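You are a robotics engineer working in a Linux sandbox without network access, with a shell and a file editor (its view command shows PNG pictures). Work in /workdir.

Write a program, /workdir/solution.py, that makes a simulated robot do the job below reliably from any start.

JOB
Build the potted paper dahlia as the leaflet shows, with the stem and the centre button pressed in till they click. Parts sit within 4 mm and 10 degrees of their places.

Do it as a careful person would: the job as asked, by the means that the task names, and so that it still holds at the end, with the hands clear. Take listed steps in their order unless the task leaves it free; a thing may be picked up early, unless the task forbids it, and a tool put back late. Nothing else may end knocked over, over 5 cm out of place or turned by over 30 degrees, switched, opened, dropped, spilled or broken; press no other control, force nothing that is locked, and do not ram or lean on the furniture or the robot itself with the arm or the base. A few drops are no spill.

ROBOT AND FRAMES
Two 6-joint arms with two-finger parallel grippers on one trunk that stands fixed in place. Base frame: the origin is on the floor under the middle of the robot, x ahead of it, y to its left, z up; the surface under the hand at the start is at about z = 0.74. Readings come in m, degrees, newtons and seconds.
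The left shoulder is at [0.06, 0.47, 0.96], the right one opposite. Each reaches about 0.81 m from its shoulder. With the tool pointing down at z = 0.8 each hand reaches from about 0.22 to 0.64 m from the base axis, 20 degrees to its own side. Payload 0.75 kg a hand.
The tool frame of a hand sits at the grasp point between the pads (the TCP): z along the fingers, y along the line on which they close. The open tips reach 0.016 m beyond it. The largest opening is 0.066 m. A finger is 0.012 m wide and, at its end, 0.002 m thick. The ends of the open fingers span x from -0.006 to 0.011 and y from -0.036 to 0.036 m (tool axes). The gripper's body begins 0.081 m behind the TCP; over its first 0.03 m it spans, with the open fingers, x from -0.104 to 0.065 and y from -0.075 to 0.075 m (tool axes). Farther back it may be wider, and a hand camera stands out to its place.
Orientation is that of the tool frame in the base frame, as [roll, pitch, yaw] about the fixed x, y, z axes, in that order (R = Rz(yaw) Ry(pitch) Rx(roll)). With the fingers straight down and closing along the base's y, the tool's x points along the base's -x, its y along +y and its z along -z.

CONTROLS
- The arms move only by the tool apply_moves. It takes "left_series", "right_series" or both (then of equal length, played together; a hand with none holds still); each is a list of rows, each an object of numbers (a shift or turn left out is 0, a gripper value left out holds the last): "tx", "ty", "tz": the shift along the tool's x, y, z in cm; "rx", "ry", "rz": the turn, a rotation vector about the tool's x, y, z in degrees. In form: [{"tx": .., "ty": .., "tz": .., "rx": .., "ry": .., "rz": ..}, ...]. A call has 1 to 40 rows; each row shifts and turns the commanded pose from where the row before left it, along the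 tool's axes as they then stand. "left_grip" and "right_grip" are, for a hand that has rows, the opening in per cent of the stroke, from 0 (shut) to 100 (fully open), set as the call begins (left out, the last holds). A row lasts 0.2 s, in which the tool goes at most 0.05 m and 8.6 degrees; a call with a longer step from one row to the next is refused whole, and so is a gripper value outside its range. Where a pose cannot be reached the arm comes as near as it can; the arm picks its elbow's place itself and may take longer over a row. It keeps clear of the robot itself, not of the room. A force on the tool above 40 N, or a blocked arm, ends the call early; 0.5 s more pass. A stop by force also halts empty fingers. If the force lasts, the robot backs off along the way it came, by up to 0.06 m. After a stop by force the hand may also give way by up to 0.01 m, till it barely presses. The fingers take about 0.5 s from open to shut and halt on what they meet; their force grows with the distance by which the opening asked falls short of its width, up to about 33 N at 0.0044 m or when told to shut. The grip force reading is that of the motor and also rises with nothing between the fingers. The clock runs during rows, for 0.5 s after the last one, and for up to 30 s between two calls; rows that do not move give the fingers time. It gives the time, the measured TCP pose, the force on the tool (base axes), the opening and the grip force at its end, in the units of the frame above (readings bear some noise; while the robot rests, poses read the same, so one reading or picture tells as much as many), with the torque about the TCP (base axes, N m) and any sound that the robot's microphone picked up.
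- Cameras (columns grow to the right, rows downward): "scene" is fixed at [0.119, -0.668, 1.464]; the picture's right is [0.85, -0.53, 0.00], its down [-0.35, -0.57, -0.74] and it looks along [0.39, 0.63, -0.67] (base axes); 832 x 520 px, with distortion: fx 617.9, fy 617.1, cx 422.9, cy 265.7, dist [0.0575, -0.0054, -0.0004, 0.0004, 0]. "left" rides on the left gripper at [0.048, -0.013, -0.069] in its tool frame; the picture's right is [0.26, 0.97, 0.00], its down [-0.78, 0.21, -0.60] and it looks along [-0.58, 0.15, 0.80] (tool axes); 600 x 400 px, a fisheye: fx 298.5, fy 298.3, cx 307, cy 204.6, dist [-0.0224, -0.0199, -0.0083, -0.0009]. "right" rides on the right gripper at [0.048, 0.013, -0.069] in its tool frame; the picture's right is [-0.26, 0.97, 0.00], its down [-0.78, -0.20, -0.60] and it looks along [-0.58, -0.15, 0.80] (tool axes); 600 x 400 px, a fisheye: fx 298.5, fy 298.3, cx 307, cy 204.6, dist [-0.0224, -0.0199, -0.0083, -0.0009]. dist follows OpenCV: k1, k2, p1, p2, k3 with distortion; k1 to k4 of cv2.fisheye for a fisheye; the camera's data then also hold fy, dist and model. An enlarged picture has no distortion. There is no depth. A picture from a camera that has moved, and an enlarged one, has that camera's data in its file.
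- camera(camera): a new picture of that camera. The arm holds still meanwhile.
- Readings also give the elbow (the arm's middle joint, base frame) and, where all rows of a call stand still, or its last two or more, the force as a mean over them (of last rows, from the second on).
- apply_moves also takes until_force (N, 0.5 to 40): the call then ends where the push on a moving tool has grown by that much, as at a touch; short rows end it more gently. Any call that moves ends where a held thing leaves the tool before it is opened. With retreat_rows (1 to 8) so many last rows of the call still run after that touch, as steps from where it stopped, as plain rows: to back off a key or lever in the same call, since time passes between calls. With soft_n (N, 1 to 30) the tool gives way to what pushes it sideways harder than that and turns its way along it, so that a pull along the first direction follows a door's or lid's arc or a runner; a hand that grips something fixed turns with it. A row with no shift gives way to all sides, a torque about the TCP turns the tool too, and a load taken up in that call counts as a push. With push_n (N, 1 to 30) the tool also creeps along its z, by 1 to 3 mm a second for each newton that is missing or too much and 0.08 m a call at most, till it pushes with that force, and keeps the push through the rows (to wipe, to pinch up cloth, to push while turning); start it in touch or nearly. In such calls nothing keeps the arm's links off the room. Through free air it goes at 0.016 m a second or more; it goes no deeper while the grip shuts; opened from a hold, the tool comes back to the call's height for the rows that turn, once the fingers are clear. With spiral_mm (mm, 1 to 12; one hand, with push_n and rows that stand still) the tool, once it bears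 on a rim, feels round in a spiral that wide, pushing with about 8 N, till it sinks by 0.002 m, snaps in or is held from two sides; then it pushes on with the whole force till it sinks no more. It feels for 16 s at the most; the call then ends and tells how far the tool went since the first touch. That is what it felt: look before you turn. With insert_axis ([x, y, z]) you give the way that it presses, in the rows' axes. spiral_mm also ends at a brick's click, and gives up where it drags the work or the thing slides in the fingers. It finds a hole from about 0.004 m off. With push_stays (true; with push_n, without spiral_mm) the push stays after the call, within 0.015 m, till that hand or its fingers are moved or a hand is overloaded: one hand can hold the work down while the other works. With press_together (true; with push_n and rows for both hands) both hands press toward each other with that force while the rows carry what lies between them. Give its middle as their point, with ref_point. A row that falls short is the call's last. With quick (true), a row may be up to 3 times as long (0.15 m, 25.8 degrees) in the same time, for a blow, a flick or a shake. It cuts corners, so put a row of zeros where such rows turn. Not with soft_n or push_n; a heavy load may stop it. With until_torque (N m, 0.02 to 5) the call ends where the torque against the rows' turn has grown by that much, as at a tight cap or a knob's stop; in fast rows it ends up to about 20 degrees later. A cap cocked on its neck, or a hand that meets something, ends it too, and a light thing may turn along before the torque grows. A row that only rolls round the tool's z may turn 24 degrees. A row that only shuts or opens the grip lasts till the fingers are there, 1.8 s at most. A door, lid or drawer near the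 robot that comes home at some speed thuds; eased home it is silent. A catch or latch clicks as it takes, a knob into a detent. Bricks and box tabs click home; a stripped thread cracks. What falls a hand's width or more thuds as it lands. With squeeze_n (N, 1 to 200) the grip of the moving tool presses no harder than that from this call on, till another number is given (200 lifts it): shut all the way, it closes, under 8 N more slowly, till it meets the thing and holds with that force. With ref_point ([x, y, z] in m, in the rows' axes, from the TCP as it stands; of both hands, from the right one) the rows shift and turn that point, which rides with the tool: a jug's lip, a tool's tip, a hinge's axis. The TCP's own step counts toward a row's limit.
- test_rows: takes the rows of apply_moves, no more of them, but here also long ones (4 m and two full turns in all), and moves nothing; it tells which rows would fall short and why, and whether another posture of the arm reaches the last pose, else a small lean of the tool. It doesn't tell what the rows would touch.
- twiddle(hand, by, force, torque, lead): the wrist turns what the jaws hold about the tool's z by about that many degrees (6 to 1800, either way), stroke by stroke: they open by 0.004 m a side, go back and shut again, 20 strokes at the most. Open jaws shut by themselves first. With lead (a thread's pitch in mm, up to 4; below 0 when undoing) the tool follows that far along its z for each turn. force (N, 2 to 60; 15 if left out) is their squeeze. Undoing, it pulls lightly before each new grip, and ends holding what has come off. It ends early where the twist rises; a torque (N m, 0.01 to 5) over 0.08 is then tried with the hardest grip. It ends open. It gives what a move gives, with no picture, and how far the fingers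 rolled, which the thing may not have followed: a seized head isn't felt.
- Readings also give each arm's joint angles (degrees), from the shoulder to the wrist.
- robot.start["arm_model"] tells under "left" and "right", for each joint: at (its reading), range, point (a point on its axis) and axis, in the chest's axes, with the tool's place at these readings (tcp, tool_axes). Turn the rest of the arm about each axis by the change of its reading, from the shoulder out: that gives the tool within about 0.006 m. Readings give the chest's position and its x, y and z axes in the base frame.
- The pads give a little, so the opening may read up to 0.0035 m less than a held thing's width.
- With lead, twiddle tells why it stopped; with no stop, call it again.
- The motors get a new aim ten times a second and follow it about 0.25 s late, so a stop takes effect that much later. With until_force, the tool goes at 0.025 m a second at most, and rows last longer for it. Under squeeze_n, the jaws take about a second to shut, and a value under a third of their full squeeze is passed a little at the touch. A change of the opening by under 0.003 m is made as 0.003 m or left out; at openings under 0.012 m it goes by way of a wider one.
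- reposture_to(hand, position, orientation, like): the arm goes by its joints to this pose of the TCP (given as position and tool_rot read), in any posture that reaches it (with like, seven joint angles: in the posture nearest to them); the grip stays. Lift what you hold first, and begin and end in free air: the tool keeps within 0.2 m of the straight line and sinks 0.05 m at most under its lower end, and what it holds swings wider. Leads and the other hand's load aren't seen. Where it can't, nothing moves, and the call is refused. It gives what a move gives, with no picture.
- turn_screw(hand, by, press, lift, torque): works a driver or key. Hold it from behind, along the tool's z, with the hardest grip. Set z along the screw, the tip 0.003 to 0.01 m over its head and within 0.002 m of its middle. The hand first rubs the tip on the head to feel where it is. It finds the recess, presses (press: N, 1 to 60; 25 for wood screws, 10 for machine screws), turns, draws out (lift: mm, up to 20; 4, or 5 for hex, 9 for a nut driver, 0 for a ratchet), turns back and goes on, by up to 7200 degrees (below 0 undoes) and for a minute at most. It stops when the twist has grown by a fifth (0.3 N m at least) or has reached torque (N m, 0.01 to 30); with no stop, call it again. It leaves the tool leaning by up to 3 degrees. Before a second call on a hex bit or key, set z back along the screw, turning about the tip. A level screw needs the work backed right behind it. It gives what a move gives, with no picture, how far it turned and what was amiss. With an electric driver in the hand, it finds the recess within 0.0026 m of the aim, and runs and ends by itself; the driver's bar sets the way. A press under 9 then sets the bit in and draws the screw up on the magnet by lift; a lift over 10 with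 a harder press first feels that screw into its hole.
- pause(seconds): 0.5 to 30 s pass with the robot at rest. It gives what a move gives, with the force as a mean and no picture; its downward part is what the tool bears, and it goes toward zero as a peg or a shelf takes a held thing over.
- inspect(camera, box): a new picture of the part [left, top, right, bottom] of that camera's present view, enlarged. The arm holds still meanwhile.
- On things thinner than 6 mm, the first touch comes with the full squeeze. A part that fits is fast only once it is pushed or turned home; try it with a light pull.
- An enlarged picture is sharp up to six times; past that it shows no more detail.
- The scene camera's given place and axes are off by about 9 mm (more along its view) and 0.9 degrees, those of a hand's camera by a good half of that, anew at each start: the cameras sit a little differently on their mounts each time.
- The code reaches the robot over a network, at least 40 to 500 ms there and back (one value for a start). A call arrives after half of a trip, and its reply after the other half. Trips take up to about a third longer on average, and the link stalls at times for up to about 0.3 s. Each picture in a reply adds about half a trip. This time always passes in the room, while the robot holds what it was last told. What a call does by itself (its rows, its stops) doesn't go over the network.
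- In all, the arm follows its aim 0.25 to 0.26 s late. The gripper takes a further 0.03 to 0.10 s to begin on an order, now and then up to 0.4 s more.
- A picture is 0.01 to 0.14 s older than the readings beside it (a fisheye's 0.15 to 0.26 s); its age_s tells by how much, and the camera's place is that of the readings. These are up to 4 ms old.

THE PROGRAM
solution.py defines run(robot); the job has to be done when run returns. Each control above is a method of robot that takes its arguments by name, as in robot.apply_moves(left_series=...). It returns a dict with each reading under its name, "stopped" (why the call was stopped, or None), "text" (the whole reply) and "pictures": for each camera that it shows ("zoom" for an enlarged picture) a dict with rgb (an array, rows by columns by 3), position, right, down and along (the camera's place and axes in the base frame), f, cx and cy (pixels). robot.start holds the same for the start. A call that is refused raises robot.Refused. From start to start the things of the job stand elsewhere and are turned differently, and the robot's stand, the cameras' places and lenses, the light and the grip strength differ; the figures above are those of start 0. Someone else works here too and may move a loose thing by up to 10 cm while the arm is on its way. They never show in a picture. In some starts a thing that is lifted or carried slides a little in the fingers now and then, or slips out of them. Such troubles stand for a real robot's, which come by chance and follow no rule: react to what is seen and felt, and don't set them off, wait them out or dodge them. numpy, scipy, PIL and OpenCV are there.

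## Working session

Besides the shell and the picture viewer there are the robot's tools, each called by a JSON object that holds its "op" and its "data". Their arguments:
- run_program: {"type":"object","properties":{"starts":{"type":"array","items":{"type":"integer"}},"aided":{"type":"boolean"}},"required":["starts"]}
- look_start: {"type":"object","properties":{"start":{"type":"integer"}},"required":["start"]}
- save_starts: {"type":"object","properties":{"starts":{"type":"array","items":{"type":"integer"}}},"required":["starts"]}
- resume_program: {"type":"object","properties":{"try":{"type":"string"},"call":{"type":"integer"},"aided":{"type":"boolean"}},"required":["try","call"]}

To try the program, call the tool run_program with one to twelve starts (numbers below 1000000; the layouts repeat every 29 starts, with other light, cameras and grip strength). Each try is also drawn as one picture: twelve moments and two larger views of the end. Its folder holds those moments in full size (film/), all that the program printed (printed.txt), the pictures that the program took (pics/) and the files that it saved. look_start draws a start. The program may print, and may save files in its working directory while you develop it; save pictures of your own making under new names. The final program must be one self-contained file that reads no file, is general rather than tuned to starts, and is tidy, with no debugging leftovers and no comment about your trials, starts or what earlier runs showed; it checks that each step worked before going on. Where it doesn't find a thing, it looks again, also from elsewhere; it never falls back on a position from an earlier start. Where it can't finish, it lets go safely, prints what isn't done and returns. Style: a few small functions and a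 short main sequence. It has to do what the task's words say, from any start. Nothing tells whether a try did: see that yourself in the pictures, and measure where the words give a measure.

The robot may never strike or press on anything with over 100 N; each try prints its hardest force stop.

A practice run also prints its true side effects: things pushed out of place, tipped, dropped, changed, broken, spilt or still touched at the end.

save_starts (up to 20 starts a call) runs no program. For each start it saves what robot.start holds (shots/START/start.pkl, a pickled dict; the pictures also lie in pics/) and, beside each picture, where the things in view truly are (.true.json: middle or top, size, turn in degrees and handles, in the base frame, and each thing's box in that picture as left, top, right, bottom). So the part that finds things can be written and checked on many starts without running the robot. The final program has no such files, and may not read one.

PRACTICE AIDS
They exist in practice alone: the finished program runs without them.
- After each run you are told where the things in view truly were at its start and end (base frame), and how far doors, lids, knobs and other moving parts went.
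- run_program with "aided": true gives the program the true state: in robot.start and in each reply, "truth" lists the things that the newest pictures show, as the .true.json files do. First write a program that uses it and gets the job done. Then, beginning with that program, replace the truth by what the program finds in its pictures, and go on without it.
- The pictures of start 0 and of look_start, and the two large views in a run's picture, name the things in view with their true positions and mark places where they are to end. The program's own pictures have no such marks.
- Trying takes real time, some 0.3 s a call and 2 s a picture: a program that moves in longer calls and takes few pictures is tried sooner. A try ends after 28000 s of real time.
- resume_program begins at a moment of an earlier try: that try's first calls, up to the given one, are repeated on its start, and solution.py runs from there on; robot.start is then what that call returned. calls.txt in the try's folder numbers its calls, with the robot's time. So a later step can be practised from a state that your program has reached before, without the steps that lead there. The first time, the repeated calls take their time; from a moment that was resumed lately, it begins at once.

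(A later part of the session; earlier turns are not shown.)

```bash
cd /workdir && cat src/50_calibrate.py src/60_plan.py src/70_bench.py
```

```text
# ---------------------------------------------------------------- self-calibration

# likely errors of the joints' zeros, the arm's foot (shift, turn) and the camera's mount (shift, turn)
ERROR_SPREAD = np.repeat([1.0, 3.0, 0.008, 0.5, 0.004, 0.5], 3)
FINGERTIPS = np.array([[0.008, -0.0335, 0.016], [0.008, 0.0335, 0.016]])


def set_errors(arm, errors):
    errors = errors * ERROR_SPREAD
    foot = frame(shoulder(arm.hand))
    arm.offsets = errors[:6]
    arm.base = foot @ frame(errors[6:9], turn(errors[9:12])) @ np.linalg.inv(foot)
    arm.mount = frame(errors[12:15], turn(errors[15:18]))


def calibrate(arms, shots):
    """Adjusts the arms' errors until the pictures agree on where the parts lie; gives the misfit in pixels."""
    seen = [(index, s) for index, (arm, picture) in enumerate(shots) for s in sightings(arm.view_of(picture)) if s.whole and s.name != "sleeve"]
    names = sorted({s.name for _, s in seen})
    places = np.array([np.median([s.position for _, s in seen if s.name == name], axis=0) for name in names])
    seen = [(index, s) for index, s in seen if apart(s.position, places[names.index(s.name)]) < 0.08]
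    which_shot, which_place = np.array([(index, names.index(s.name)) for index, s in seen]).T
    rays = np.array([unit(s.position - s.view.eye) @ s.view.pose[:3, :3] for _, s in seen])
    postures = [(arm, arm.joints_in(picture)) for arm, picture in shots]
    tip_rays = [fingertip_rays(arm, [picture for owner, picture in shots if owner is arm]) for arm in arms]
    count = len(arms) * len(ERROR_SPREAD)

    def misfits(x):
        for arm, errors in zip(arms, np.split(x[:count], len(arms))):
            set_errors(arm, errors)
        poses = np.array([arm.camera_at(joints) for arm, joints in postures])[which_shot]
        points = places + np.pad(x[count:].reshape(-1, 2), ((0, 0), (0, 1))) * 0.01
        parts = np.einsum("ni,nij->nj", unit(points[which_place] - poses[:, :3, 3]), poses[:, :3, :3]) - rays
        tips = [unit(apply(np.linalg.inv(arm.mount @ arm.camera), FINGERTIPS)) - tip for arm, tip in zip(arms, tip_rays)]
        return 300 * np.vstack([parts, *tips])

    x = np.zeros(count + 2 * len(names))
    for scale in (10.0, 3.0, 1.2, 1.2):
        weights = 1 / np.hypot(1, np.linalg.norm(misfits(x), axis=1, keepdims=True) / scale)
        x = least_squares(lambda y: np.r_[(misfits(y) * weights).ravel(), 0.6 * y[:count]], x, max_nfev=4).x
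    dbg('calibration', np.median(np.linalg.norm(misfits(x), axis=1)))
    return np.median(np.linalg.norm(misfits(x), axis=1))


def fingertip_rays(arm, pictures):
    """Rays, in the camera's axes, to the upper corners of the open fingers, which alone stay dark in all pictures."""
    view = View(pictures[0], arm.camera)
    brightest = np.max([p["rgb"][..., 1] / np.percentile(p["rgb"][..., 1], 90) for p in pictures], axis=0).astype(np.float32)
    rays = []
    for tip in FINGERTIPS:
        middle = view.project(tip)
        outward = unit(view.project(tip + (0.001, -0.001 * np.sign(tip[1]) * 0.6, 0.001)) - middle)
        pixels = plan_grid(np.r_[middle, 0], 45, 0.25)[..., :2].astype(np.float32)
        patch = cv2.remap(brightest, pixels[..., 0], pixels[..., 1], cv2.INTER_CUBIC)
        finger = max(outlines(patch < 0.55, 3), key=cv2.contourArea)[:, 0]
        corner = finger[np.argsort(finger @ outward)[-5:]]
        rays.append(view.ray(pixels[corner[:, 1], corner[:, 0]].mean(axis=0)) @ arm.camera[:3, :3])
    return np.array(rays)


# ---------------------------------------------------------------- room for the hand

# the hand as balls (x, y, z, radius) in tool axes: fingers, body, wrist and the two cameras
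HAND_BALLS = np.array([(0, y * 0.024, -0.02, 0.014) for y in (-1, 1)] + [(0, y * 0.032, -0.055, 0.022) for y in (-1, 1)]
                      + [(0, y * 0.025, -0.1, 0.029) for y in (-2, -1, 0, 1, 2)] + [(0, 0, -0.15, 0.042), (0, 0, -0.2, 0.042)]
                      + [(-0.05, 0, -0.115, 0.024), (-0.09, -0.01, -0.117, 0.025), (-0.09, 0.01, -0.117, 0.025), (0.05, 0, -0.08, 0.027)])
DECK_FRONT, DECK_TOP = 0.181, 0.836  # the robot's own deck, which it keeps clear of
SKEWS = [sign * skew for skew in range(5, 93, 3) for sign in (1, -1)]
TIGHT = 10.0  # the strain of a stance in which the hand may brush something
Stance = namedtuple("Stance", "strain arm azimuth tilt")


def clearance(arm, joints, columns):
    """How far hand and forearm stay from upright columns (x, y, radius, top) when they come down to a posture."""
    read, elbow = forward(arm.hand, joints)
    balls = apply(read, HAND_BALLS[:, :3])
    if np.any(np.hypot(np.maximum(balls[:, 0] - DECK_FRONT, 0), np.maximum(balls[:, 2] - DECK_TOP, 0)) < HAND_BALLS[:, 3]):
        return -1.0
    points = apply(arm.pose_at(joints), HAND_BALLS[:, :3] - PINCH)
    points = np.vstack([points, np.linspace(points[10], elbow, 7)[1:]])
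    beside = np.maximum(apart(points[:, None], columns[:, :3]) - columns[:, 2], 0)
    above = np.maximum(points[:, 2:] - columns[:, 3], 0)
    return np.min(np.hypot(beside, above) - np.r_[HAND_BALLS[:, 3], [0.042] * 6][:, None])


def at_travel(arm, pose):
    return arm.above(pose, TRAVEL - pose[2, 3])


def strain(arm, pose, columns, slack=SLACK):
    """How awkward it is to come straight down to a pose; infinite if the arm can't or has no room."""
    low, high = arm.solve(pose, slack), arm.solve(raised(pose, 0.05 if pose[2, 3] < SOIL + 0.1 else 1.01 - pose[2, 3]), slack)
    room = -1.0 if low is None or high is None else clearance(arm, low, columns)
    top = arm.solve(at_travel(arm, pose), 0.7 * slack + (0, 0, 35 * (TRAVEL - pose[2, 3]), 0, 0, 0)) if room > -0.003 else None
    if top is None or abs(low - top).max() > 100:
        return np.inf
    tight = TIGHT + (0.007 - room) * 600 if room < 0.007 else max(0, 0.025 - room) * 60
    return tight + max(0, 45 - min(low[2], high[2])) / 25 + max(0, 35 - min(low[4], high[4])) / 20


def stances(arms, point, tilts, columns):
    """The ways in which a hand can come straight down to a point, best first."""
    found = []
    for arm, tilt, skew in product(arms, tilts, SKEWS):
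        stance = Stance(abs(abs(skew) - 28) / 80 + abs(tilt - 30) / 15, arm, bearing(point - shoulder(arm.hand)) + skew, tilt)
        awkward = strain(arm, posed(stance, point), columns)
        if awkward < np.inf:
            found.append(stance._replace(strain=stance.strain + awkward))
    return sorted(found, key=lambda stance: stance.strain)


def posed(stance, point):
    return frame(point, hand_rotation(stance.azimuth, stance.tilt))


def skew_side(stance, point):
    """The wrist has to roll nearly a full turn to get from one side to the other."""
    return wrap(stance.azimuth - bearing(point - shoulder(stance.arm.hand))) > 0


def pinch_point(thing):
    return thing.position + (PARTS[thing.name].pinch - PARTS[thing.name].height) * UP


def period(part):
    """Turns by this much look alike, since the leaves, which count as the zero, are alike after half a turn."""
    return 360 / np.lcm(part.tips, 2)


def last_layer(name):
    return len(ORDER) - 1 - ORDER[::-1].index(name)


def overlap(columns, others, margin):
    return np.any(apart(columns[:, None], others) < columns[:, 2:3] + others[:, 2] + margin)


def footprint(thing):
    """A part as upright columns."""
    part = PARTS[thing.name]
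    spots = np.linspace(-0.5, 0.5, 7) * (part.length - part.width) if part.tips == 2 else [0.0]
    return np.array([[*(thing.position + spot * heading(thing.turn))[:2], part.width / 2 + 0.003, thing.position[2] + max(0, part.rim - part.height)]
                     for spot in spots])


# ---------------------------------------------------------------- what is where, and which way to take it

# x, y (to the hand's own side), z, skew and tilt of the poses from which the table is surveyed
LOOKOUTS = [(0.30, 0.14, 1.03, -20, 26), (0.38, 0.30, 1.06, -55, 42), (0.55, 0.28, 1.03, -25, 32), (0.45, 0.08, 1.04, -45, 40),
            (0.32, 0.12, 1.03, 60, 24), (0.36, 0.02, 1.06, 25, 44), (0.53, 0.12, 1.03, 50, 30), (0.48, 0.28, 1.03, 20, 40),
            (0.28, 0.28, 1.03, 35, 35)]
THREADING_TILTS = (30, 35, 26, 40, 21)
TILTS = (*THREADING_TILTS, 44, 14)
GUIDED = 0.074  # how far a hand can go down the stem before its camera comes near the top


def perch(arm, x, y, z, skew, tilt):
    point = np.array([x, -SIDE[arm.hand] * y, z])
    return frame(point, hand_rotation(bearing(point - shoulder(arm.hand)) - SIDE[arm.hand] * skew, tilt))


def resting(arm):
    return perch(arm, 0.25, 0.42, 1.05, -25 if arm.aim[5] > 0 else 25, 20)


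class Bench:
    """The robot's arms and all that is known of the table."""

    def __init__(self, robot):
        self.arms = [Arm(robot, hand) for hand in SIDE]
        self.loose, self.built, self.views = [], [], []
        self.pot = self.holder = self.leaflet = self.table = self.turn = None
        self.planted = self.clicked = False
        for arm in self.arms:
            arm.reset(arm.reach(resting(arm)))

    def rest(self, arm):
        if apart(arm.pose[:3, 3], resting(arm)[:3, 3]) > 0.03:
            if arm.pose[2, 3] < TRAVEL - 0.012:
                arm.lift(arm.pose, TRAVEL - arm.pose[2, 3])
            arm.swing(resting(arm))

    def go_above(self, arm, pose):
        self.rest(self.other(arm))
        arm.swing(at_travel(arm, pose))

    def find_pot(self, arm):
        """Looks for the pot with one hand."""
        seen = []
        for lookout in (LOOKOUTS[0], LOOKOUTS[4], LOOKOUTS[8]):
            arm.swing(perch(arm, *lookout))
            seen += sightings(arm.look())
        self.pot = next((thing.position for thing in gather(seen) if thing.name == "pot"), self.pot)

    def other(self, arm):
        return self.arms[arm is self.arms[0]]

    def survey(self):
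        """Looks at the table from all sides and finds everything anew; the first time it also calibrates the arms."""
        shots = []
        for arm in self.arms:
            arm.grip(FULL_OPENING)
            for lookout in LOOKOUTS:
                arm.swing(perch(arm, *lookout))
                shots.append((arm, arm.robot.camera(camera=arm.hand)["pictures"][arm.hand]))
            self.rest(arm)
        if not self.views:
            calibrate(self.arms, shots)
        self.views = [arm.view_of(picture) for arm, picture in shots]
        dbg_views('survey', self.views)
        things = [thing for thing in gather([s for view in self.views for s in sightings(view)]) if thing.votes > 2]
        wanted = ORDER[len(self.built):]
        self.loose = [thing for name in set(wanted) for thing in [t for t in things if t.name == name][:wanted.count(name)]]
        if self.leaflet is None:
            self.leaflet, self.table = leaflet_columns(self.views), table_outline(self.views)
        if self.planted:
            stem = find_upright_stem(self.views, self.pot, 0.16, [max(self.stack, STEM_TOP - 0.06) + 0.004, STEM_TOP - 0.004])
            self.pot = self.pot if stem is None else np.r_[stem[1, :2], PLASTER]
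        else:
            self.pot = next((thing.position for thing in things if thing.name == "pot"), None)
            stem = find_upright_stem(self.views, np.array([0.5, 0.05]), 0.4, TABLE + np.array([0.07, 0.12, 0.17, 0.21]))
            self.holder = None if stem is None else np.r_[stem[1, :2], TABLE]
        dbg('survey', self.pot, self.holder, *[f'\n   {t.name} {t.position * 1000} {t.turn:.0f} {t.votes}' for t in things])
        if stem is None or self.pot is None:
            raise Mishap("the stem or the pot is not to be seen")

    @property
    def top(self):
        return np.r_[self.pot[:2], STEM_TOP]

    @property
    def stack(self):
        return SOIL + sum(PARTS[name].height for name in self.built)

    def fixtures(self):
        stem = [] if self.planted else [[*self.holder[:2], 0.008, TABLE + 0.23]]
        return np.vstack([self.leaflet, [*self.holder[:2], 0.04, TABLE + 0.037], *stem])

    def flower(self, layers):
        """The pot and the stem with so many layers, as upright columns."""
        columns, top = [[*self.pot[:2], 0.046, TABLE + 0.05], [*self.pot[:2], 0.008, STEM_TOP]], SOIL
        for name in ORDER[:layers]:
            top += PARTS[name].height
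            columns.extend(footprint(Thing(name, np.r_[self.pot[:2], top], self.turn + PARTS[name].turn, 0)))
        return np.array(columns)

    @property
    def finished(self):
        return self.clicked and self.built == ORDER

    @property
    def layers(self):
        return len(self.built) if self.planted else None

    def obstacles(self, thing, layers):
        """All but this part that stands about with so many layers on the stem, or with the stem still in its holder."""
        others = [footprint(t) for t in self.loose if t.name in ORDER[layers:] and apart(t.position, thing.position) > 0.001]
        if layers is None:
            return np.vstack([self.fixtures(), self.flower(0)[:1], *others])
        return np.vstack([self.fixtures()[:len(self.leaflet) + 1], self.flower(layers), *others])

    def ways_to(self, thing, tilts, layers):
        """Stances to take a loose part or to put it down."""
        if layers and overlap(footprint(thing), self.flower(layers)[2:], 0.003):
            return []
        return stances(self.arms, pinch_point(thing), tilts, self.obstacles(thing, layers))

    def release_point(self, layer):
        """Where the fingertips let go of a layer."""
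        seat = SOIL + sum(PARTS[name].height for name in ORDER[:layer])
        return np.r_[self.pot[:2], max(seat + PARTS[ORDER[layer]].pinch + 0.003, STEM_TOP - GUIDED)]

    def route(self, thing, layer):
        """The best pair of stances to take a part and to thread it as that layer, turned as the leaflet shows; None if there is none."""
        part, point = PARTS[thing.name], self.release_point(layer)
        puts = stances(self.arms, point, THREADING_TILTS, self.leaflet)
        routes = []
        for take in self.ways_to(thing, THREADING_TILTS, layer):
            for put in puts:
                off = wrap(thing.turn + put.azimuth - take.azimuth - self.turn - part.turn, period(part)) if part.tips else 0.0
                if put.arm is take.arm and put.tilt == take.tilt and abs(off) < 1.6 and take.strain + put.strain < TIGHT:
                    roll = skew_side(take, thing.position) != skew_side(put, point)
                    routes.append((take.strain + put.strain + 1.5 * roll, take, put))
        return min(routes, key=lambda route: route[0], default=None)

    def next_part(self):
        """The loose part that goes on next, with its route."""
        layer = len(self.built)
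        choices = [(thing, self.route(thing, layer)) for thing in self.loose if thing.name == ORDER[layer]]
        if not choices:
            raise Mishap(f"the {ORDER[layer]} is not to be seen")
        return min(choices, key=lambda choice: choice[1][0] if choice[1] else np.inf)

    def choose_turn(self):
        """Turns the flower so that both pairs of leaves are easy to put on, and else as the leaflet does."""
        scores = {}
        for self.turn in range(0, 180, 15):
            routes = [self.route(thing, ORDER.index(thing.name)) for thing in self.loose if PARTS[thing.name].tips == 2]
            scores[self.turn] = sum(route[0] if route else 10.0 for route in routes) + abs(self.turn - 90) / 200
        self.turn = min(scores, key=scores.get)

    def hemmed_in(self, thing):
        """Whether the growing flower would leave the hands no room at a part."""
        return all(way.strain >= TIGHT for way in self.ways_to(thing, TILTS, last_layer(thing.name)))

    def has_room(self, spot, radius, obstacles):
        inside = cv2.pointPolygonTest(self.table, spot[:2].tolist(), True)
        return inside > max(0.7 * radius, 0.03) and not overlap(np.array([[*spot[:2], radius]]), obstacles, 0.012)

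    def better_place(self, thing):
        """Stances to take a part and to put it down where it has a route to the stem, and the part as it lies there; None if there are none."""
        layer, obstacles = last_layer(thing.name), self.obstacles(thing, self.layers)
        threaders = [put.arm for put in stances(self.arms, self.release_point(layer), THREADING_TILTS, self.leaflet)[:1]]
        takes = {(way.arm, way.tilt): way for way in self.ways_to(thing, TILTS, self.layers)[::-1]}
        for take in sorted(takes.values(), key=lambda way: way.strain)[:3]:
            spots = np.array(list(product(np.arange(0.235, 0.6, 0.025), np.arange(-0.3, 0.41, 0.025), thing.position[2:])))
            costs = apart(spots, thing.position) + 3 * np.maximum(0.19 - apart(spots, self.pot), 0)
            costs += sum(5 * np.maximum(apart(spots, shoulder(arm.hand)) - 0.57, 0) for arm in [take.arm, *threaders])
            spots = [spot for spot in spots[np.argsort(costs)] if self.has_room(spot, PARTS[thing.name].width / 2, obstacles)]
            for spot in spots[:25]:
                drops = stances([take.arm], pinch_point(thing._replace(position=spot)), [take.tilt], obstacles)
                for drop in drops[:24:4] if PARTS[thing.name].tips == 2 else drops[:1]:
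                    moved = thing._replace(position=spot, turn=thing.turn + drop.azimuth - take.azimuth)
                    if drop.strain < TIGHT and not overlap(footprint(moved), obstacles, 0.008) and self.route(moved, layer):
                        return take, drop, moved
        return None
```

```bash
cd /workdir && cat src/80_steps.py src/90_main.py
```

```text
# ---------------------------------------------------------------- the stem

STEM_GRIP = frame((-0.004, 0, 0.008))  # from the stem's axis to the fingertips
STEM_TILT, STEM_GRIP_HEIGHT, HOLDER_FLOOR = 64, 0.092, 0.008


def holds(arm, width):
    return -0.006 < arm.reading("finger_gap") - width < 0.003


def stem_stance(bench, point):
    low = np.vstack([bench.fixtures()[:-1], bench.flower(0)[:1], *map(footprint, bench.loose)])
    ways = [way for way in stances(bench.arms[:1], point, [STEM_TILT], low) if not skew_side(way, point)]
    if not ways:
        raise Mishap("the hand has no room for the stem")
    return ways[0]


def find_stem_top(arm, guess, enough):
    view = arm.zoom(guess, 0.03)
    found, shows = find_circles(view, guess, 0.016, (STEM_FLAT,), bright=True)
    dbg_view('top', view, guess=guess, found=found, shows=shows, off=(found - guess) * 1000)
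    if shows < enough:
        raise Mishap("the stem's top is not in its place")
    return found


def take_stem(bench):
    """Draws the stem from its holder; gives the arm that has it."""
    point = bench.holder + (HOLDER_FLOOR + STEM_GRIP_HEIGHT) * UP
    stance = stem_stance(bench, point)
    arm = stance.arm
    bench.go_above(arm, posed(stance, point) @ STEM_GRIP)
    arm.grip(FULL_OPENING)
    find_stem_top(arm, bench.holder + (HOLDER_FLOOR + STEM_LENGTH) * UP, 0.7)
    arm.lower(posed(stance, point + 0.03 * UP) @ STEM_GRIP)
    view = arm.look()
    ends, width, shows = trace_stem(view, point - 0.04 * UP, point + 0.04 * UP, 0.012)
    dbg_view('stem', view, ends=ends, width=width, shows=shows)
    if shows < 0.6:
        raise Mishap("the stem is not in its place")
    low, high = view.eye + (ends - view.eye) * 1.97 * STEM_RADIUS / width
    grasp = posed(stance, low + (high - low) * (point - low)[2] / (high - low)[2]) @ STEM_GRIP
    arm.lower(grasp)
    arm.grip(0.0, squeeze_n=200)
    if not holds(arm, 2 * STEM_RADIUS):
        raise Mishap("the fingers missed the stem")
    arm.origin = grasp
    arm.lift(grasp, 0.1)
    return arm


def sight_stem(bench, watcher, skew):
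    """Looks at the hole from one side: which way is sideways, and how far the stem's foot is off and the stem leans that way."""
    azimuth = bearing(bench.pot - shoulder(watcher.hand)) + skew
    watcher.swing(at_travel(watcher, frame(bench.pot - 0.14 * heading(azimuth), hand_rotation(azimuth, 44))))
    view = watcher.zoom(bench.pot + 0.025 * UP, 0.05)
    hole, round_ = find_circles(view, bench.pot, 0.014, (POT_MOUTH,))
    ends, _, shows = trace_stem(view, hole + 0.034 * UP, hole + 0.074 * UP, 0.014)
    dbg_view('hole', view, hole=hole, round=round_, ends=ends, shows=shows)
    sideways = unit(np.cross(UP, hole - view.eye))
    low, high = (ends - hole) @ sideways
    return (sideways[:2], low - (high - low) / 4, (high - low) / 0.04) if round_ > 0.9 and shows > 0.6 else None


def enter_hole(bench, arm):
    """Sets the held stem into the hole, guided by the other hand's camera; gives the pose for its foot in the hole's mouth, or None."""
    stance, watcher = stem_stance(bench, bench.pot + (STEM_GRIP_HEIGHT - STEM_DEPTH) * UP), bench.other(arm)
    pose = posed(stance, bench.pot + STEM_GRIP_HEIGHT * UP) @ STEM_GRIP
    hold = np.linalg.inv(pose) @ frame(bench.pot)
    bench.rest(watcher)
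    arm.swing(raised(pose, 0.06))
    arm.focus = hold[:3, 3]
    arm.lower(raised(pose, 0.026))
    sights = []
    for skew in np.array([30, -30]) * np.sign(watcher.aim[5] * SIDE[watcher.hand]):
        sight = sight_stem(bench, watcher, skew)
        if sight is None:
            return None
        sights.append((sight[0], sight[0] @ (arm.pose @ hold)[:2, 3] - sight[1], sight[2]))
    sideways, places, leans = map(np.array, zip(*sights))
    hole = np.r_[np.linalg.solve(sideways, places), PLASTER]
    upright = turn(np.degrees(np.cross(np.r_[np.linalg.solve(sideways, leans), 0], UP)))
    pose = frame(hole, upright @ (arm.pose @ hold)[:3, :3]) @ np.linalg.inv(hold)
    dbg('hole', (hole - bench.pot) * 1000, turn_of(upright))
    arm.lift(raised(pose, 0.03), 0.02)
    for height in (0.012, 0.005, -0.002, -0.008):
        miss = arm.lower(raised(pose, height))
    dbg('entry', miss * 1000)
    return frame(miss * (1, 1, 0)) @ pose if miss[2] < 0.004 else None


def plant_stem(bench):
    arm = take_stem(bench)
    for _ in range(4):
        pose = enter_hole(bench, arm)
        if pose is not None:
            break
        arm.lift(arm.pose, 0.06)
        bench.find_pot(bench.other(arm))
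    else:
        raise Mishap("the stem does not enter the hole")
    bench.planted, bench.pot, arm.origin, snaps = True, apply(pose, arm.focus), None, arm.snaps
    arm.lower(raised(pose, 0.005 - STEM_DEPTH))
    if arm.snaps == snaps:
        arm.press(0.016)
    bench.clicked = arm.snaps > snaps
    dbg('planted', bench.clicked, arm.miss(pose) * 1000)
    arm.release(FULL_OPENING)
    bench.rest(bench.other(arm))


def look_at_top(bench, stance):
    """Finds the planted stem with an empty hand, in the posture in which that hand is going to work there."""
    bench.go_above(stance.arm, posed(stance, bench.top))
    stance.arm.grip(0.04)
    bench.pot = np.r_[find_stem_top(stance.arm, bench.top, 1.05)[:2], PLASTER]


def press_home(bench):
    """Presses on the stem or on the button from above, with the fingertips nearly shut."""
    stance = stances(bench.arms, bench.top, THREADING_TILTS, bench.leaflet)[0]
    arm, snaps = stance.arm, stance.arm.snaps
    if bench.built:
        bench.go_above(arm, posed(stance, bench.top))
        arm.grip(0.04)
        view = arm.zoom(bench.top, 0.03)
        top, shows = find_circles(view, bench.top + 0.004 * UP, 0.012, (PARTS["button"].hub,))
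        dbg_view('cap', view, guess=bench.top, found=top, shows=shows)
        if shows < 1.0:
            raise Mishap("the button is not on the stem")
        top = top + 0.006 * UP
    else:
        look_at_top(bench, stance)
        top = bench.top
    arm.grip(0.005 if bench.built else 0.002)
    arm.lower(posed(stance, top + 0.003 * UP))
    arm.press(0.014)
    bench.clicked = arm.snaps > snaps
    dbg('pressed', bench.clicked, (arm.pose[:3, 3] - top) * 1000)
    arm.lift(arm.pose, TRAVEL - arm.pose[2, 3])
    if not bench.clicked:
        raise Mishap("there was no click")


# ---------------------------------------------------------------- the layers

HUB_AHEAD = 0.0025  # of the fingertips' lowest corner, so that it lies well on the pads
SQUEEZE = 6


def measure_hold(view, part, hold):
    """The pose of a held part's top in the hand, brought up to date by a picture."""
    guess = view.hand @ hold
    top, shows = find_hub(view, part, guess[:3, 3], 0.005, 0.005)
    foot, through = find_circles(view, top - (part.height - 0.0006) * UP, 0.003, (BORE,), [top - 0.0006 * UP])
    dbg_view('hold', view, top=top, shows=shows, foot=foot, through=through, moved=(top - guess[:3, 3]) * 1000, at=apply(np.linalg.inv(view.hand), top) * 1000)
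    if shows < 1.0:
        raise Mishap("a part is not held as it should be")
    lean = np.cross(guess[:3, 2], unit(top - foot)) if through > 1.25 else np.zeros(3)
    return np.linalg.inv(view.hand) @ frame(top, turn(np.degrees(lean)) @ guess[:3, :3])


def measure_turn(arm, part, hold):
    """The same for the part's turn."""
    if not part.tips:
        return hold
    view = arm.zoom((arm.pose @ hold)[:3, 3], 0.65 * part.length)
    held = view.hand @ hold
    off = turned_by(view, held[:3, 3], part, bearing(held[:3, 0]))
    dbg_view('petals', view, top=held[:3, 3], turn=bearing(held[:3, 0]), off=off)
    return hold @ frame(rotation=about_z(off))


def take(bench, thing, stance):
    """Takes a loose part by its hub and lifts it; gives the pose of its top in the hand, with x toward a tip."""
    arm, part = stance.arm, PARTS[thing.name]
    bench.go_above(arm, posed(stance, pinch_point(thing)))
    arm.grip(2 * part.hub + 0.007)
    arm.lower(posed(stance, pinch_point(thing) + 0.026 * UP))
    view = arm.zoom(thing.position, part.hub + 0.015)
    top, shows = find_hub(view, part, thing.position, 0.008, 0.004)
    dbg_view('hover', view, name=thing.name, top=top, shows=shows, off=(top - thing.position) * 1000)
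    if shows < 1.3:
        raise Mishap(f"the {thing.name} is not in its place")
    grasp = posed(stance, pinch_point(thing._replace(position=top)) - HUB_AHEAD * heading(stance.azimuth))
    arm.lower(grasp)
    arm.grip(0.0, squeeze_n=SQUEEZE)
    hold = np.linalg.inv(arm.pose) @ frame(top, about_z(thing.turn))
    dbg('gripped', arm.reading('finger_gap'), (arm.pose - grasp)[:3, 3] * 1000)
    if not holds(arm, 2 * part.hub):
        raise Mishap(f"the fingers missed the {thing.name}")
    arm.origin = grasp
    arm.lift(grasp, 0.04)
    hold = measure_turn(arm, part, measure_hold(arm.zoom((arm.pose @ hold)[:3, 3], part.hub + 0.008), part, hold))
    arm.lift(grasp, TRAVEL - grasp[2, 3])
    return hold


def put_down(bench, arm, pose):
    opening = arm.reading("finger_gap") + 0.006
    bench.go_above(arm, pose)
    arm.lower(pose)
    arm.release(opening)


def relocate(bench, thing):
    """Moves a part to where it has a route to the stem; tells whether there is a way to do that."""
    plan = bench.better_place(thing)
    if plan:
        taking, dropping, moved = plan
        dbg('=== relocate', thing.name, taking.arm.hand, *taking[2:], taking.strain, moved.position)
        hold = take(bench, thing, taking)
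        pose = posed(dropping, pinch_point(moved))
        pose = raised(pose, moved.position[2] - (pose @ hold)[2, 3])
        put_down(bench, taking.arm, pose)
        moved = moved._replace(position=(pose @ hold)[:3, 3], turn=bearing((pose @ hold)[:3, 0]))
        bench.loose = [moved if t is thing else t for t in bench.loose]
    return plan is not None


def make_room(bench):
    for thing in bench.loose:
        if bench.hemmed_in(thing):
            relocate(bench, thing)


def threading_turn(bench, arm, part, hold, stance):
    """The turn for a held part that is right for the flower and nearest to the planned stance."""
    planned = bearing((posed(stance, bench.pot) @ hold)[:3, 0])
    turns = bench.turn + part.turn + np.arange(0, 360, period(part)) if part.tips else planned + np.arange(-30, 31, 10)
    top = bench.release_point(len(bench.built)) + (part.height - part.pinch) * UP
    scores = {right + off: strain(arm, frame(top, about_z(right + off)) @ np.linalg.inv(hold), bench.leaflet, 0.4 * SLACK)
              + abs(wrap(right - planned)) / 60 + abs(off) / 3 for right in turns for off in (0, -2, 2, -4, 4)}
    dbg('turn', planned, min(scores, key=scores.get), min(scores.values()))
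    if min(scores.values()) == np.inf:
        raise Mishap("the part lies turned too far in the fingers")
    return min(scores, key=scores.get)


def enter_bore(bench, arm, part, hold, pose):
    """Sets a held part on the stem's tip; gives the hand's pose for the part's foot level with the tip, and the hold."""
    for _ in range(4):
        arm.lower(raised(pose, 0.011))
        view = arm.zoom((arm.pose @ hold)[:3, 3], part.hub + 0.008)
        hold = measure_hold(view, part, hold)
        mouths = apply(view.hand @ hold, [(0, 0, -0.0006), (0, 0, 0.0006 - part.height)])
        found, shows = find_circles(view, bench.top - 0.0007 * UP, 0.003, (STEM_FLAT, STEM_RADIUS), mouths)
        dbg_view('bore', view, ends=mouths, top=bench.top, found=found, shows=shows, d=(found - bench.top) * 1000)
        arm.focus = apply(hold, -part.height * UP)
        pose = frame(bench.top - apply(pose, arm.focus)) @ pose
        arm.lower(raised(pose, 0.002))
        miss = arm.lower(raised(pose, -0.006))
        dbg('entry', miss * 1000)
        if miss[2] < 0.0033:
            return pose, hold
        arm.lift(pose, 0.028)
    raise Mishap("a part does not go on the stem")


def seated_turn(bench, arm, part, guess):
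    """How far the top layer is turned from the leaflet's turn."""
    top = np.r_[bench.top[:2], bench.stack]
    arm.grip(FULL_OPENING)
    view = arm.zoom(top, 0.6 * part.length)
    off = wrap(guess + turned_by(view, top, part, guess) - bench.turn - part.turn, period(part))
    dbg_view('seated', view, top=top, name=bench.built[-1], turn=bench.turn + part.turn, off=off)
    return off


def turn_ring(bench, arm, part, pose, angle):
    """Takes the top ring by its hub again, where the hand had it in that pose, and turns it on the stem."""
    axis = frame(bench.top)
    pose = raised(pose, bench.stack - part.height + part.pinch + 0.003 - pose[2, 3])
    start, end = (axis @ frame(rotation=about_z(share * angle)) @ np.linalg.inv(axis) @ pose for share in (-0.5, 0.5))
    arm.grip(2 * part.hub + 0.007)
    arm.lower(start)
    arm.grip(0.0, squeeze_n=SQUEEZE)
    for pose in (start, end, end):
        arm.step(raised(pose, 0.003))
    arm.release(2 * part.hub + 0.01)


def check_turn(bench, arm, part, pose, hold):
    """The large leaves set the flower's turn as they have come to lie; a ring that is off is turned right."""
    for _ in range(3):
        off = seated_turn(bench, arm, part, bearing((pose @ hold)[:3, 0]))
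        if part is PARTS["large leaves"]:
            bench.turn += off
        if part.colour == "green" or abs(off) < 6:
            break
        turn_ring(bench, arm, part, pose, -off)


def thread(bench, thing, taking, putting):
    """Puts a part on the stem as the next layer."""
    arm, part = taking.arm, PARTS[thing.name]
    dbg('=== thread', thing.name, arm.hand, *taking[2:], *putting[2:], taking.strain, putting.strain)
    look_at_top(bench, putting)
    hold = take(bench, thing, taking)
    pose = frame(bench.top + part.height * UP, about_z(threading_turn(bench, arm, part, hold, putting))) @ np.linalg.inv(hold)
    bench.go_above(arm, pose)
    pose, hold = enter_bore(bench, arm, part, hold, pose)
    snaps, depth = arm.snaps, STEM_TOP + part.pinch - bench.release_point(len(bench.built))[2]
    if thing.name != "button":
        arm.lower(raised(pose, -part.height))
        view = arm.zoom((arm.pose @ hold)[:3, 3], part.hub + 0.008)
        found, shows = find_circles(view, np.r_[(view.hand @ hold)[:2, 3], STEM_TOP], 0.002, (STEM_FLAT,), bright=True)
        dbg_view('in', view, top=bench.top, found=found, shows=shows, d=(found - bench.top) * 1000)
        if shows < 0.8:
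            raise Mishap(f"the {thing.name} is not on the stem")
    bench.built, bench.loose, arm.origin = [*bench.built, thing.name], [t for t in bench.loose if t is not thing], None
    if thing.name == "button":
        bench.clicked = False
        arm.grip(0.0, squeeze_n=200)
        arm.press(0.012)
        bench.clicked = arm.snaps > snaps
    else:
        arm.lower(raised(pose, -depth))
    dbg('release', bench.clicked, wrap(bearing((arm.pose @ hold)[:3, 0]) - bench.turn - part.turn, period(part)) if part.tips else 0, arm.miss(raised(pose, -depth)) * 1000)
    arm.release(2 * part.hub + 0.01)
    if part.tips:
        check_turn(bench, arm, part, pose, hold)


def add_layer(bench):
    thing, route = bench.next_part()
    if route:
        thread(bench, thing, *route[1:])
    elif not relocate(bench, thing):
        raise Mishap(f"there is no way to the {thing.name}")


# ---------------------------------------------------------------- the job

MISHAPS = 12  # how many are put up with


def clear_hands(bench):
    """Puts back whatever a hand still holds and takes both hands out of the way."""
    for arm in sorted(bench.arms, key=lambda arm: arm.pose[2, 3]):
        arm.reset(arm.joints)
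        arm.focus = np.zeros(3)
        if arm.origin is not None and arm.reading("finger_gap") > 0.004:
            arm.lift(arm.pose, TRAVEL - arm.pose[2, 3])
            put_down(bench, arm, arm.origin)
        elif arm.origin is not None or arm.pose[2, 3] < TRAVEL - 0.012:
            arm.release(arm.reading("finger_gap") + 0.006)
    for arm in bench.arms:
        bench.rest(arm)


def build(bench):
    """Carries on from whatever is done already."""
    bench.survey()
    if "large leaves" not in bench.built:
        bench.choose_turn()
    dbg_state(bench, 'surveyed')
    if not bench.planted:
        make_room(bench)
        plant_stem(bench)
        dbg_state(bench, 'planted')
    if not bench.clicked:
        press_home(bench)
    make_room(bench)
    while bench.built != ORDER:
        add_layer(bench)
        dbg_state(bench, str(len(bench.built)))
    if not bench.clicked:
        press_home(bench)


def run(robot):
    bench = Bench(robot)
    for attempt in range(MISHAPS + 2):
        try:
            clear_hands(bench)
            if bench.finished or attempt >= MISHAPS:
                break
            build(bench)
        except (Mishap, robot.Refused) as mishap:
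            print(f"Starting over, because {mishap}.")
            dbg('MISHAP', mishap)
    missing = ["the stem"] * (not bench.planted) + ORDER[len(bench.built):] + ["the last click"] * (not bench.clicked)
    print("The dahlia is built." if bench.finished else f"Not done: {', '.join(missing)}.")
```

```bash
cd /workdir && cat dev/dbg.py dev/e19.py dev/build.sh dev/mksol.sh dev/show.sh dev/t25.py dev/t26.py dev/data.py
```

```text
import pickle, os, time
from PIL import Image
np.set_printoptions(precision=2, suppress=True, linewidth=200)
COUNT = [0]
def dbg(*o):
    with open('out.txt', 'a') as f: print('%.0f' % Arm.reply['time'], *[('%.4g' % x if isinstance(x, (float, np.floating)) else x) for x in o], file=f)
def dbg_step(arm, pose):
    with open('steps.txt', 'a') as f: print('%.1f' % arm.reply['time'], arm.hand[0], '%.1f' % (pose[2, 3] * 1000), arm.miss(pose) * 1000, turn_of(arm.pose[:3,:3] @ pose[:3,:3].T), arm.reading('ft_force'), arm.reading('finger_gap'), file=f)
def dbg_reply(arm):
    if arm.reply['stopped'] or arm.reply.get('heard'): dbg('REPLY', arm.reply['stopped'], arm.reply.get('heard'))
def dbg_view(label, view, quiet=False, **extra):
    COUNT[0] += 1; name = '%03d_%s' % (COUNT[0], label); os.makedirs('v', exist_ok=True)
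    Image.fromarray(view.rgb).save('v/' + name + '.png', compress_level=1)
    pickle.dump(({k: v for k, v in view.__dict__.items() if k != 'rgb'}, extra), open('v/' + name + '.pkl', 'wb'))
    if not quiet: dbg(name, *[x for k, v in extra.items() if k not in ('ends', 'top', 'foot', 'guess', 'hole', 'found') for x in (k, v)])
def dbg_views(label, views):
    for v in views: dbg_view(label, v, True)
def dbg_state(bench, label):
    d = {k: v for k, v in bench.__dict__.items() if k not in ('arms', 'views')}; d['loose'] = [tuple(t) for t in d['loose']]
    arms = [{k: v for k, v in a.__dict__.items() if k != 'robot'} for a in bench.arms]
    pickle.dump((d, arms, Arm.reply['time']), open('state_%s.pkl' % label, 'wb'))


TRUTH = [None]
NAME={'weighted clay pot':'pot','felt soil disc':'felt disc','stem sleeve':'sleeve','large leaf pair':'large leaves','small leaf pair':'small leaves','star calyx':'calyx','crimson petal ring':'crimson ring','dark pink petal ring':'dark pink ring','rose pink petal ring':'rose pink ring','coral petal ring':'coral ring','peach petal ring':'peach ring','cream petal ring':'cream ring','stamen ring':'stamen ring','flower stem':'stem'}
class Proxy:
    def __init__(self, robot): self._r = robot
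    def __getattr__(self, k):
        f = getattr(self._r, k)
        if k in ('start', 'Refused'): return f
        def g(*a, **kw):
            r = f(*a, **kw)
            if k in ('camera', 'inspect'): TRUTH[0] = r.get('truth')
            return r
        return g
def true_near(point):
    t = TRUTH[0]
    if not t or point is None: return ''
    t = t['things'] if isinstance(t, dict) else t
    t = [x for x in t if NAME.get(x['name']) not in ('pot', 'stem', None)]
    if not t: return ''
    x = min(t, key=lambda x: np.linalg.norm(np.array(x['centre']) + (0, 0, 0.004) - point))
    return 'TRUE %s %s yaw %s tilt %s' % (NAME[x['name']].split()[0], np.round(np.array(x['centre']) * 1000).astype(int), x.get('yaw'), x.get('tilt'))
_dbg_view = dbg_view
def dbg_view(label, view, quiet=False, **extra):
    if TRUTH[0] and not quiet:
        if label in ('hover', 'hold', 'petals', 'seated', 'in'): extra['T'] = true_near(extra.get('top'))
        os.makedirs('v', exist_ok=True); pickle.dump(TRUTH[0], open('v/%03d.truth' % (COUNT[0] + 1), 'wb'))
    _dbg_view(label, view, quiet, **extra)
_run = run
def run(robot): _run(Proxy(robot))
MISHAPS = 4
#!/bin/bash
# usage: dev/build.sh [extra files...]  -> solution.py
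cd /workdir; cat src/*.py "$@" > solution.py; python -m py_compile solution.py
#!/bin/bash
cd /workdir; cat src/*.py > sol.py; printf '\ndef dbg(*a,**k): pass\ndbg_step=dbg_reply=dbg_view=dbg_views=dbg_state=dbg\n' >> sol.py
#!/bin/bash
# usage: dev/show.sh DIR  -> lines around mishaps
grep -v '^   ' $1/out.txt | sed 's/shows/s/; s/through/thr/; s/  */ /g' | cut -c1-150 | grep -B${2:-3} -E 'MISHAP|stopped' | head -${3:-24}
import sys,time; sys.path.insert(0,'/workdir/dev'); from data import *
from sol import *
np.set_printoptions(precision=2,suppress=True,linewidth=200)
def roundness(views, grid):
    fields, weights = 0, 0
    for view in views:
        weight = (apart(grid, view.eye) < 0.9 * (view.eye - grid[0, 0])[2])
        if weight.any():
            weight = weight & view.sample(grid).any(axis=-1)
            fields, weights = fields + weight * edge_field(view, grid), weights + weight
    offsets = plan_grid(np.zeros(3), 0.012, 0.001); r = apart(offsets, 0)
    ring = ((r > 0.003) & (r < 0.0105)) / (r + 1e-3)
    kernel = ring / ring.sum() * np.exp(2j * np.arctan2(offsets[..., 1], offsets[..., 0]))
    field = fields / np.maximum(weights, 3) + 0j * grid[..., 0]
    return sum(cv2.filter2D(part(field), -1, part(kernel)) for part in (np.real, np.imag))
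for d in sys.argv[1:]:
    fs=sorted(glob.glob(f'runs/{d}/v/*survey.pkl'))[-18:]; vs=[loadv(p)[0] for p in fs]
    pot=np.array([float(x) for x in [l for l in open(f'runs/{d}/out.txt') if ' survey [' in l][-1].split('[')[1].split(']')[0].split()]); t=time.time(); peaks=[]
    for middle,reach,heights in ((np.array([0.43,0.06]),0.4,np.arange(0.75,0.79,0.005)),(pot[:2],0.09,np.arange(0.79,0.98,0.005))):
        for h in heights:
            g=plan_grid(np.r_[middle,h],reach,0.001)[:, (150 if reach>0.2 else 0):(-150 if reach>0.2 else None)]; s=roundness(vs,g)
            m=(s==cv2.dilate(s,np.ones((15,15))))&(s>0.25); peaks+=[(x,p) for x,p in zip(s[m],g[m])]
    peaks.sort(key=lambda p:-p[0]); out=[]
    for s,p in peaks:
        if all(apart(p,q)>0.015 for _,q in out): out.append((s,p))
    print(d,'%.0fs'%(time.time()-t),'pot',pot)
    for s,p in out[:17]:
        near=sorted(vs,key=lambda v:apart(v.eye,p))[:7]
        tone=np.median([np.median(v.tone_at(p+np.array([0.0065,0.007])[:,None,None]*heading(np.arange(0,360,15.)),0.3).reshape(-1,3),axis=0) for v in near if v.sample(p[None,None]).any()],axis=0)
        print('  %.2f'%s,(p*1000).round().astype(int),tone)
import sys,time; sys.path.insert(0,'/workdir/dev'); from data import *
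from sol import *
np.set_printoptions(precision=2,suppress=True,linewidth=200)
def ring_score(field, step, radii, order=2):
    offsets = plan_grid(np.zeros(3), max(radii) + 4 * step, step)
    ring = sum(np.exp(-0.5 * ((apart(offsets, 0) - radius) / (1.3 * step)) ** 2) / radius for radius in radii)
    kernel = ring / ring.sum() * np.exp(1j * order * np.arctan2(offsets[..., 1], offsets[..., 0]))
    return sum(cv2.filter2D(part(field), -1, part(kernel)) for part in (np.real, np.imag))
def fit(views, p, hub, step=0.0004):
    views=[v for v in views if apart(v.eye,p)<1.1*(v.eye-p)[2] and v.sample(p[None,None]).any()]
    out=[]
    flat=plan_grid(np.zeros(3),hub+0.005,step)
    for x,y in product(range(-40,41,8),repeat=2):
        if np.hypot(x,y)>45: continue
        best=0
        for dz in (-0.003,-0.001,0.001,0.003):
            g=p+dz*UP+flat@turn((x,y,0)).T
            s=ring_score(sum(edge_field(v,g) for v in views)/len(views),step,(0.0047,hub)); n=len(s)//2; s=s[n-7:n+8,n-7:n+8]
            best=max(best,s.max())
        out.append((best,x,y))
    out=np.array(out); w=np.maximum(out[:,0]-0.95*out[:,0].max(),0)
    return len(views),out[:,0].max(),w@out[:,1:]/w.sum()
for d,ps in (('026_start1',[(472,56,935,9),(501,-124,750,9),(449,147,750,9),(276,-56,750,10.9),(416,53,905,9),(568,7,775,9)]),('028_start1',[(415,99,770,9),(431,171,750,9),(375,-190,750,9),(265,78,750,9),(250,78,750,9),(588,198,750,8),(621,-247,750,9)])):
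    vs=[loadv(p)[0] for p in sorted(glob.glob(f'runs/{d}/v/*survey.pkl'))[-18:]]
    for p in ps:
        t=time.time(); p=np.array(p)/1000; print(d,p[:3],*fit(vs,p[:3],p[3]),'%.1fs'%(time.time()-t))
import sys,json,pickle,glob
sys.path.insert(0,'/workdir')
import cv2,numpy as np
def load(path):
    c=pickle.load(open(path+'.pkl','rb')); c['rgb']=cv2.imread(path+'.png')[:,:,::-1].copy(); return c
def truth(s):
    d={}
    for cam in ('scene','left','right'):
        for t in json.load(open(f'/workdir/shots/{s}/pics/000_{cam}.true.json'))['things']: d[(t['name'],tuple(t['centre']))]=t
    return list(d.values())
def grid(ims,w,scale=1):
    ims=[np.clip(i,0,255).astype(np.uint8) for i in ims]; ims=[i if i.ndim==3 else np.dstack([i]*3) for i in ims]
    while len(ims)%w: ims.append(ims[0]*0)
    g=np.vstack([np.hstack(ims[i:i+w]) for i in range(0,len(ims),w)])
    if scale!=1: g=cv2.resize(g,None,fx=scale,fy=scale,interpolation=cv2.INTER_AREA if scale<1 else cv2.INTER_CUBIC)
    cv2.imwrite('/workdir/view/a.png',g[:,:,::-1])
NAME={'weighted clay pot':'pot','felt soil disc':'felt disc','stem sleeve':'sleeve','large leaf pair':'large leaves','small leaf pair':'small leaves','star calyx':'calyx','crimson petal ring':'crimson ring','dark pink petal ring':'dark pink ring','rose pink petal ring':'rose pink ring','coral petal ring':'coral ring','peach petal ring':'peach ring','cream petal ring':'cream ring','stamen ring':'stamen ring','flower stem':'stem'}
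def survey(run,s,N=9):
    import sol
    class R: start=pickle.load(open(f'/workdir/shots/{s}/start.pkl','rb'))
    arms=[sol.Arm(R,h) for h in sol.SIDE]; shots=[]
    for a in arms:
        for n in range(N):
            c=load(f'/workdir/runs/{run}_start{s}/{a.hand}_{n}'); shots.append((a,c))
    return arms,shots
def plot(series,w=640,h=150,label=''):
    im=np.full((h,w,3),255,np.uint8); lo=min(np.min(s) for s in series); hi=max(np.max(s) for s in series)+1e-9
    Y=lambda v:(h-8-(np.asarray(v)-lo)/(hi-lo)*(h-16)).astype(int)
    if lo<0<hi: cv2.line(im,(0,int(Y(0))),(w,int(Y(0))),(200,200,200))
    for s,c in zip(series,[(0,0,200),(220,0,0),(0,150,0),(200,150,0)]):
        p=np.c_[np.linspace(4,w-4,len(s)).astype(int),Y(s)].astype(np.int32); cv2.polylines(im,[p],False,c,1,cv2.LINE_AA)
        for q in p: cv2.circle(im,tuple(map(int,q)),1,c,-1)
    cv2.putText(im,'%s %.2f..%.2f'%(label,lo,hi),(4,12),0,0.4,(0,0,0)); im[-1]=0; im[:,-1]=0; return im
def loadv(path):
    import sol
    path=path[:-4] if path.endswith(('.png','.pkl')) else path
    d,e=pickle.load(open(path+'.pkl','rb')); v=sol.View.__new__(sol.View); v.__dict__.update(d); v.rgb=cv2.imread(path+'.png')[:,:,::-1].copy(); return v,e
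```

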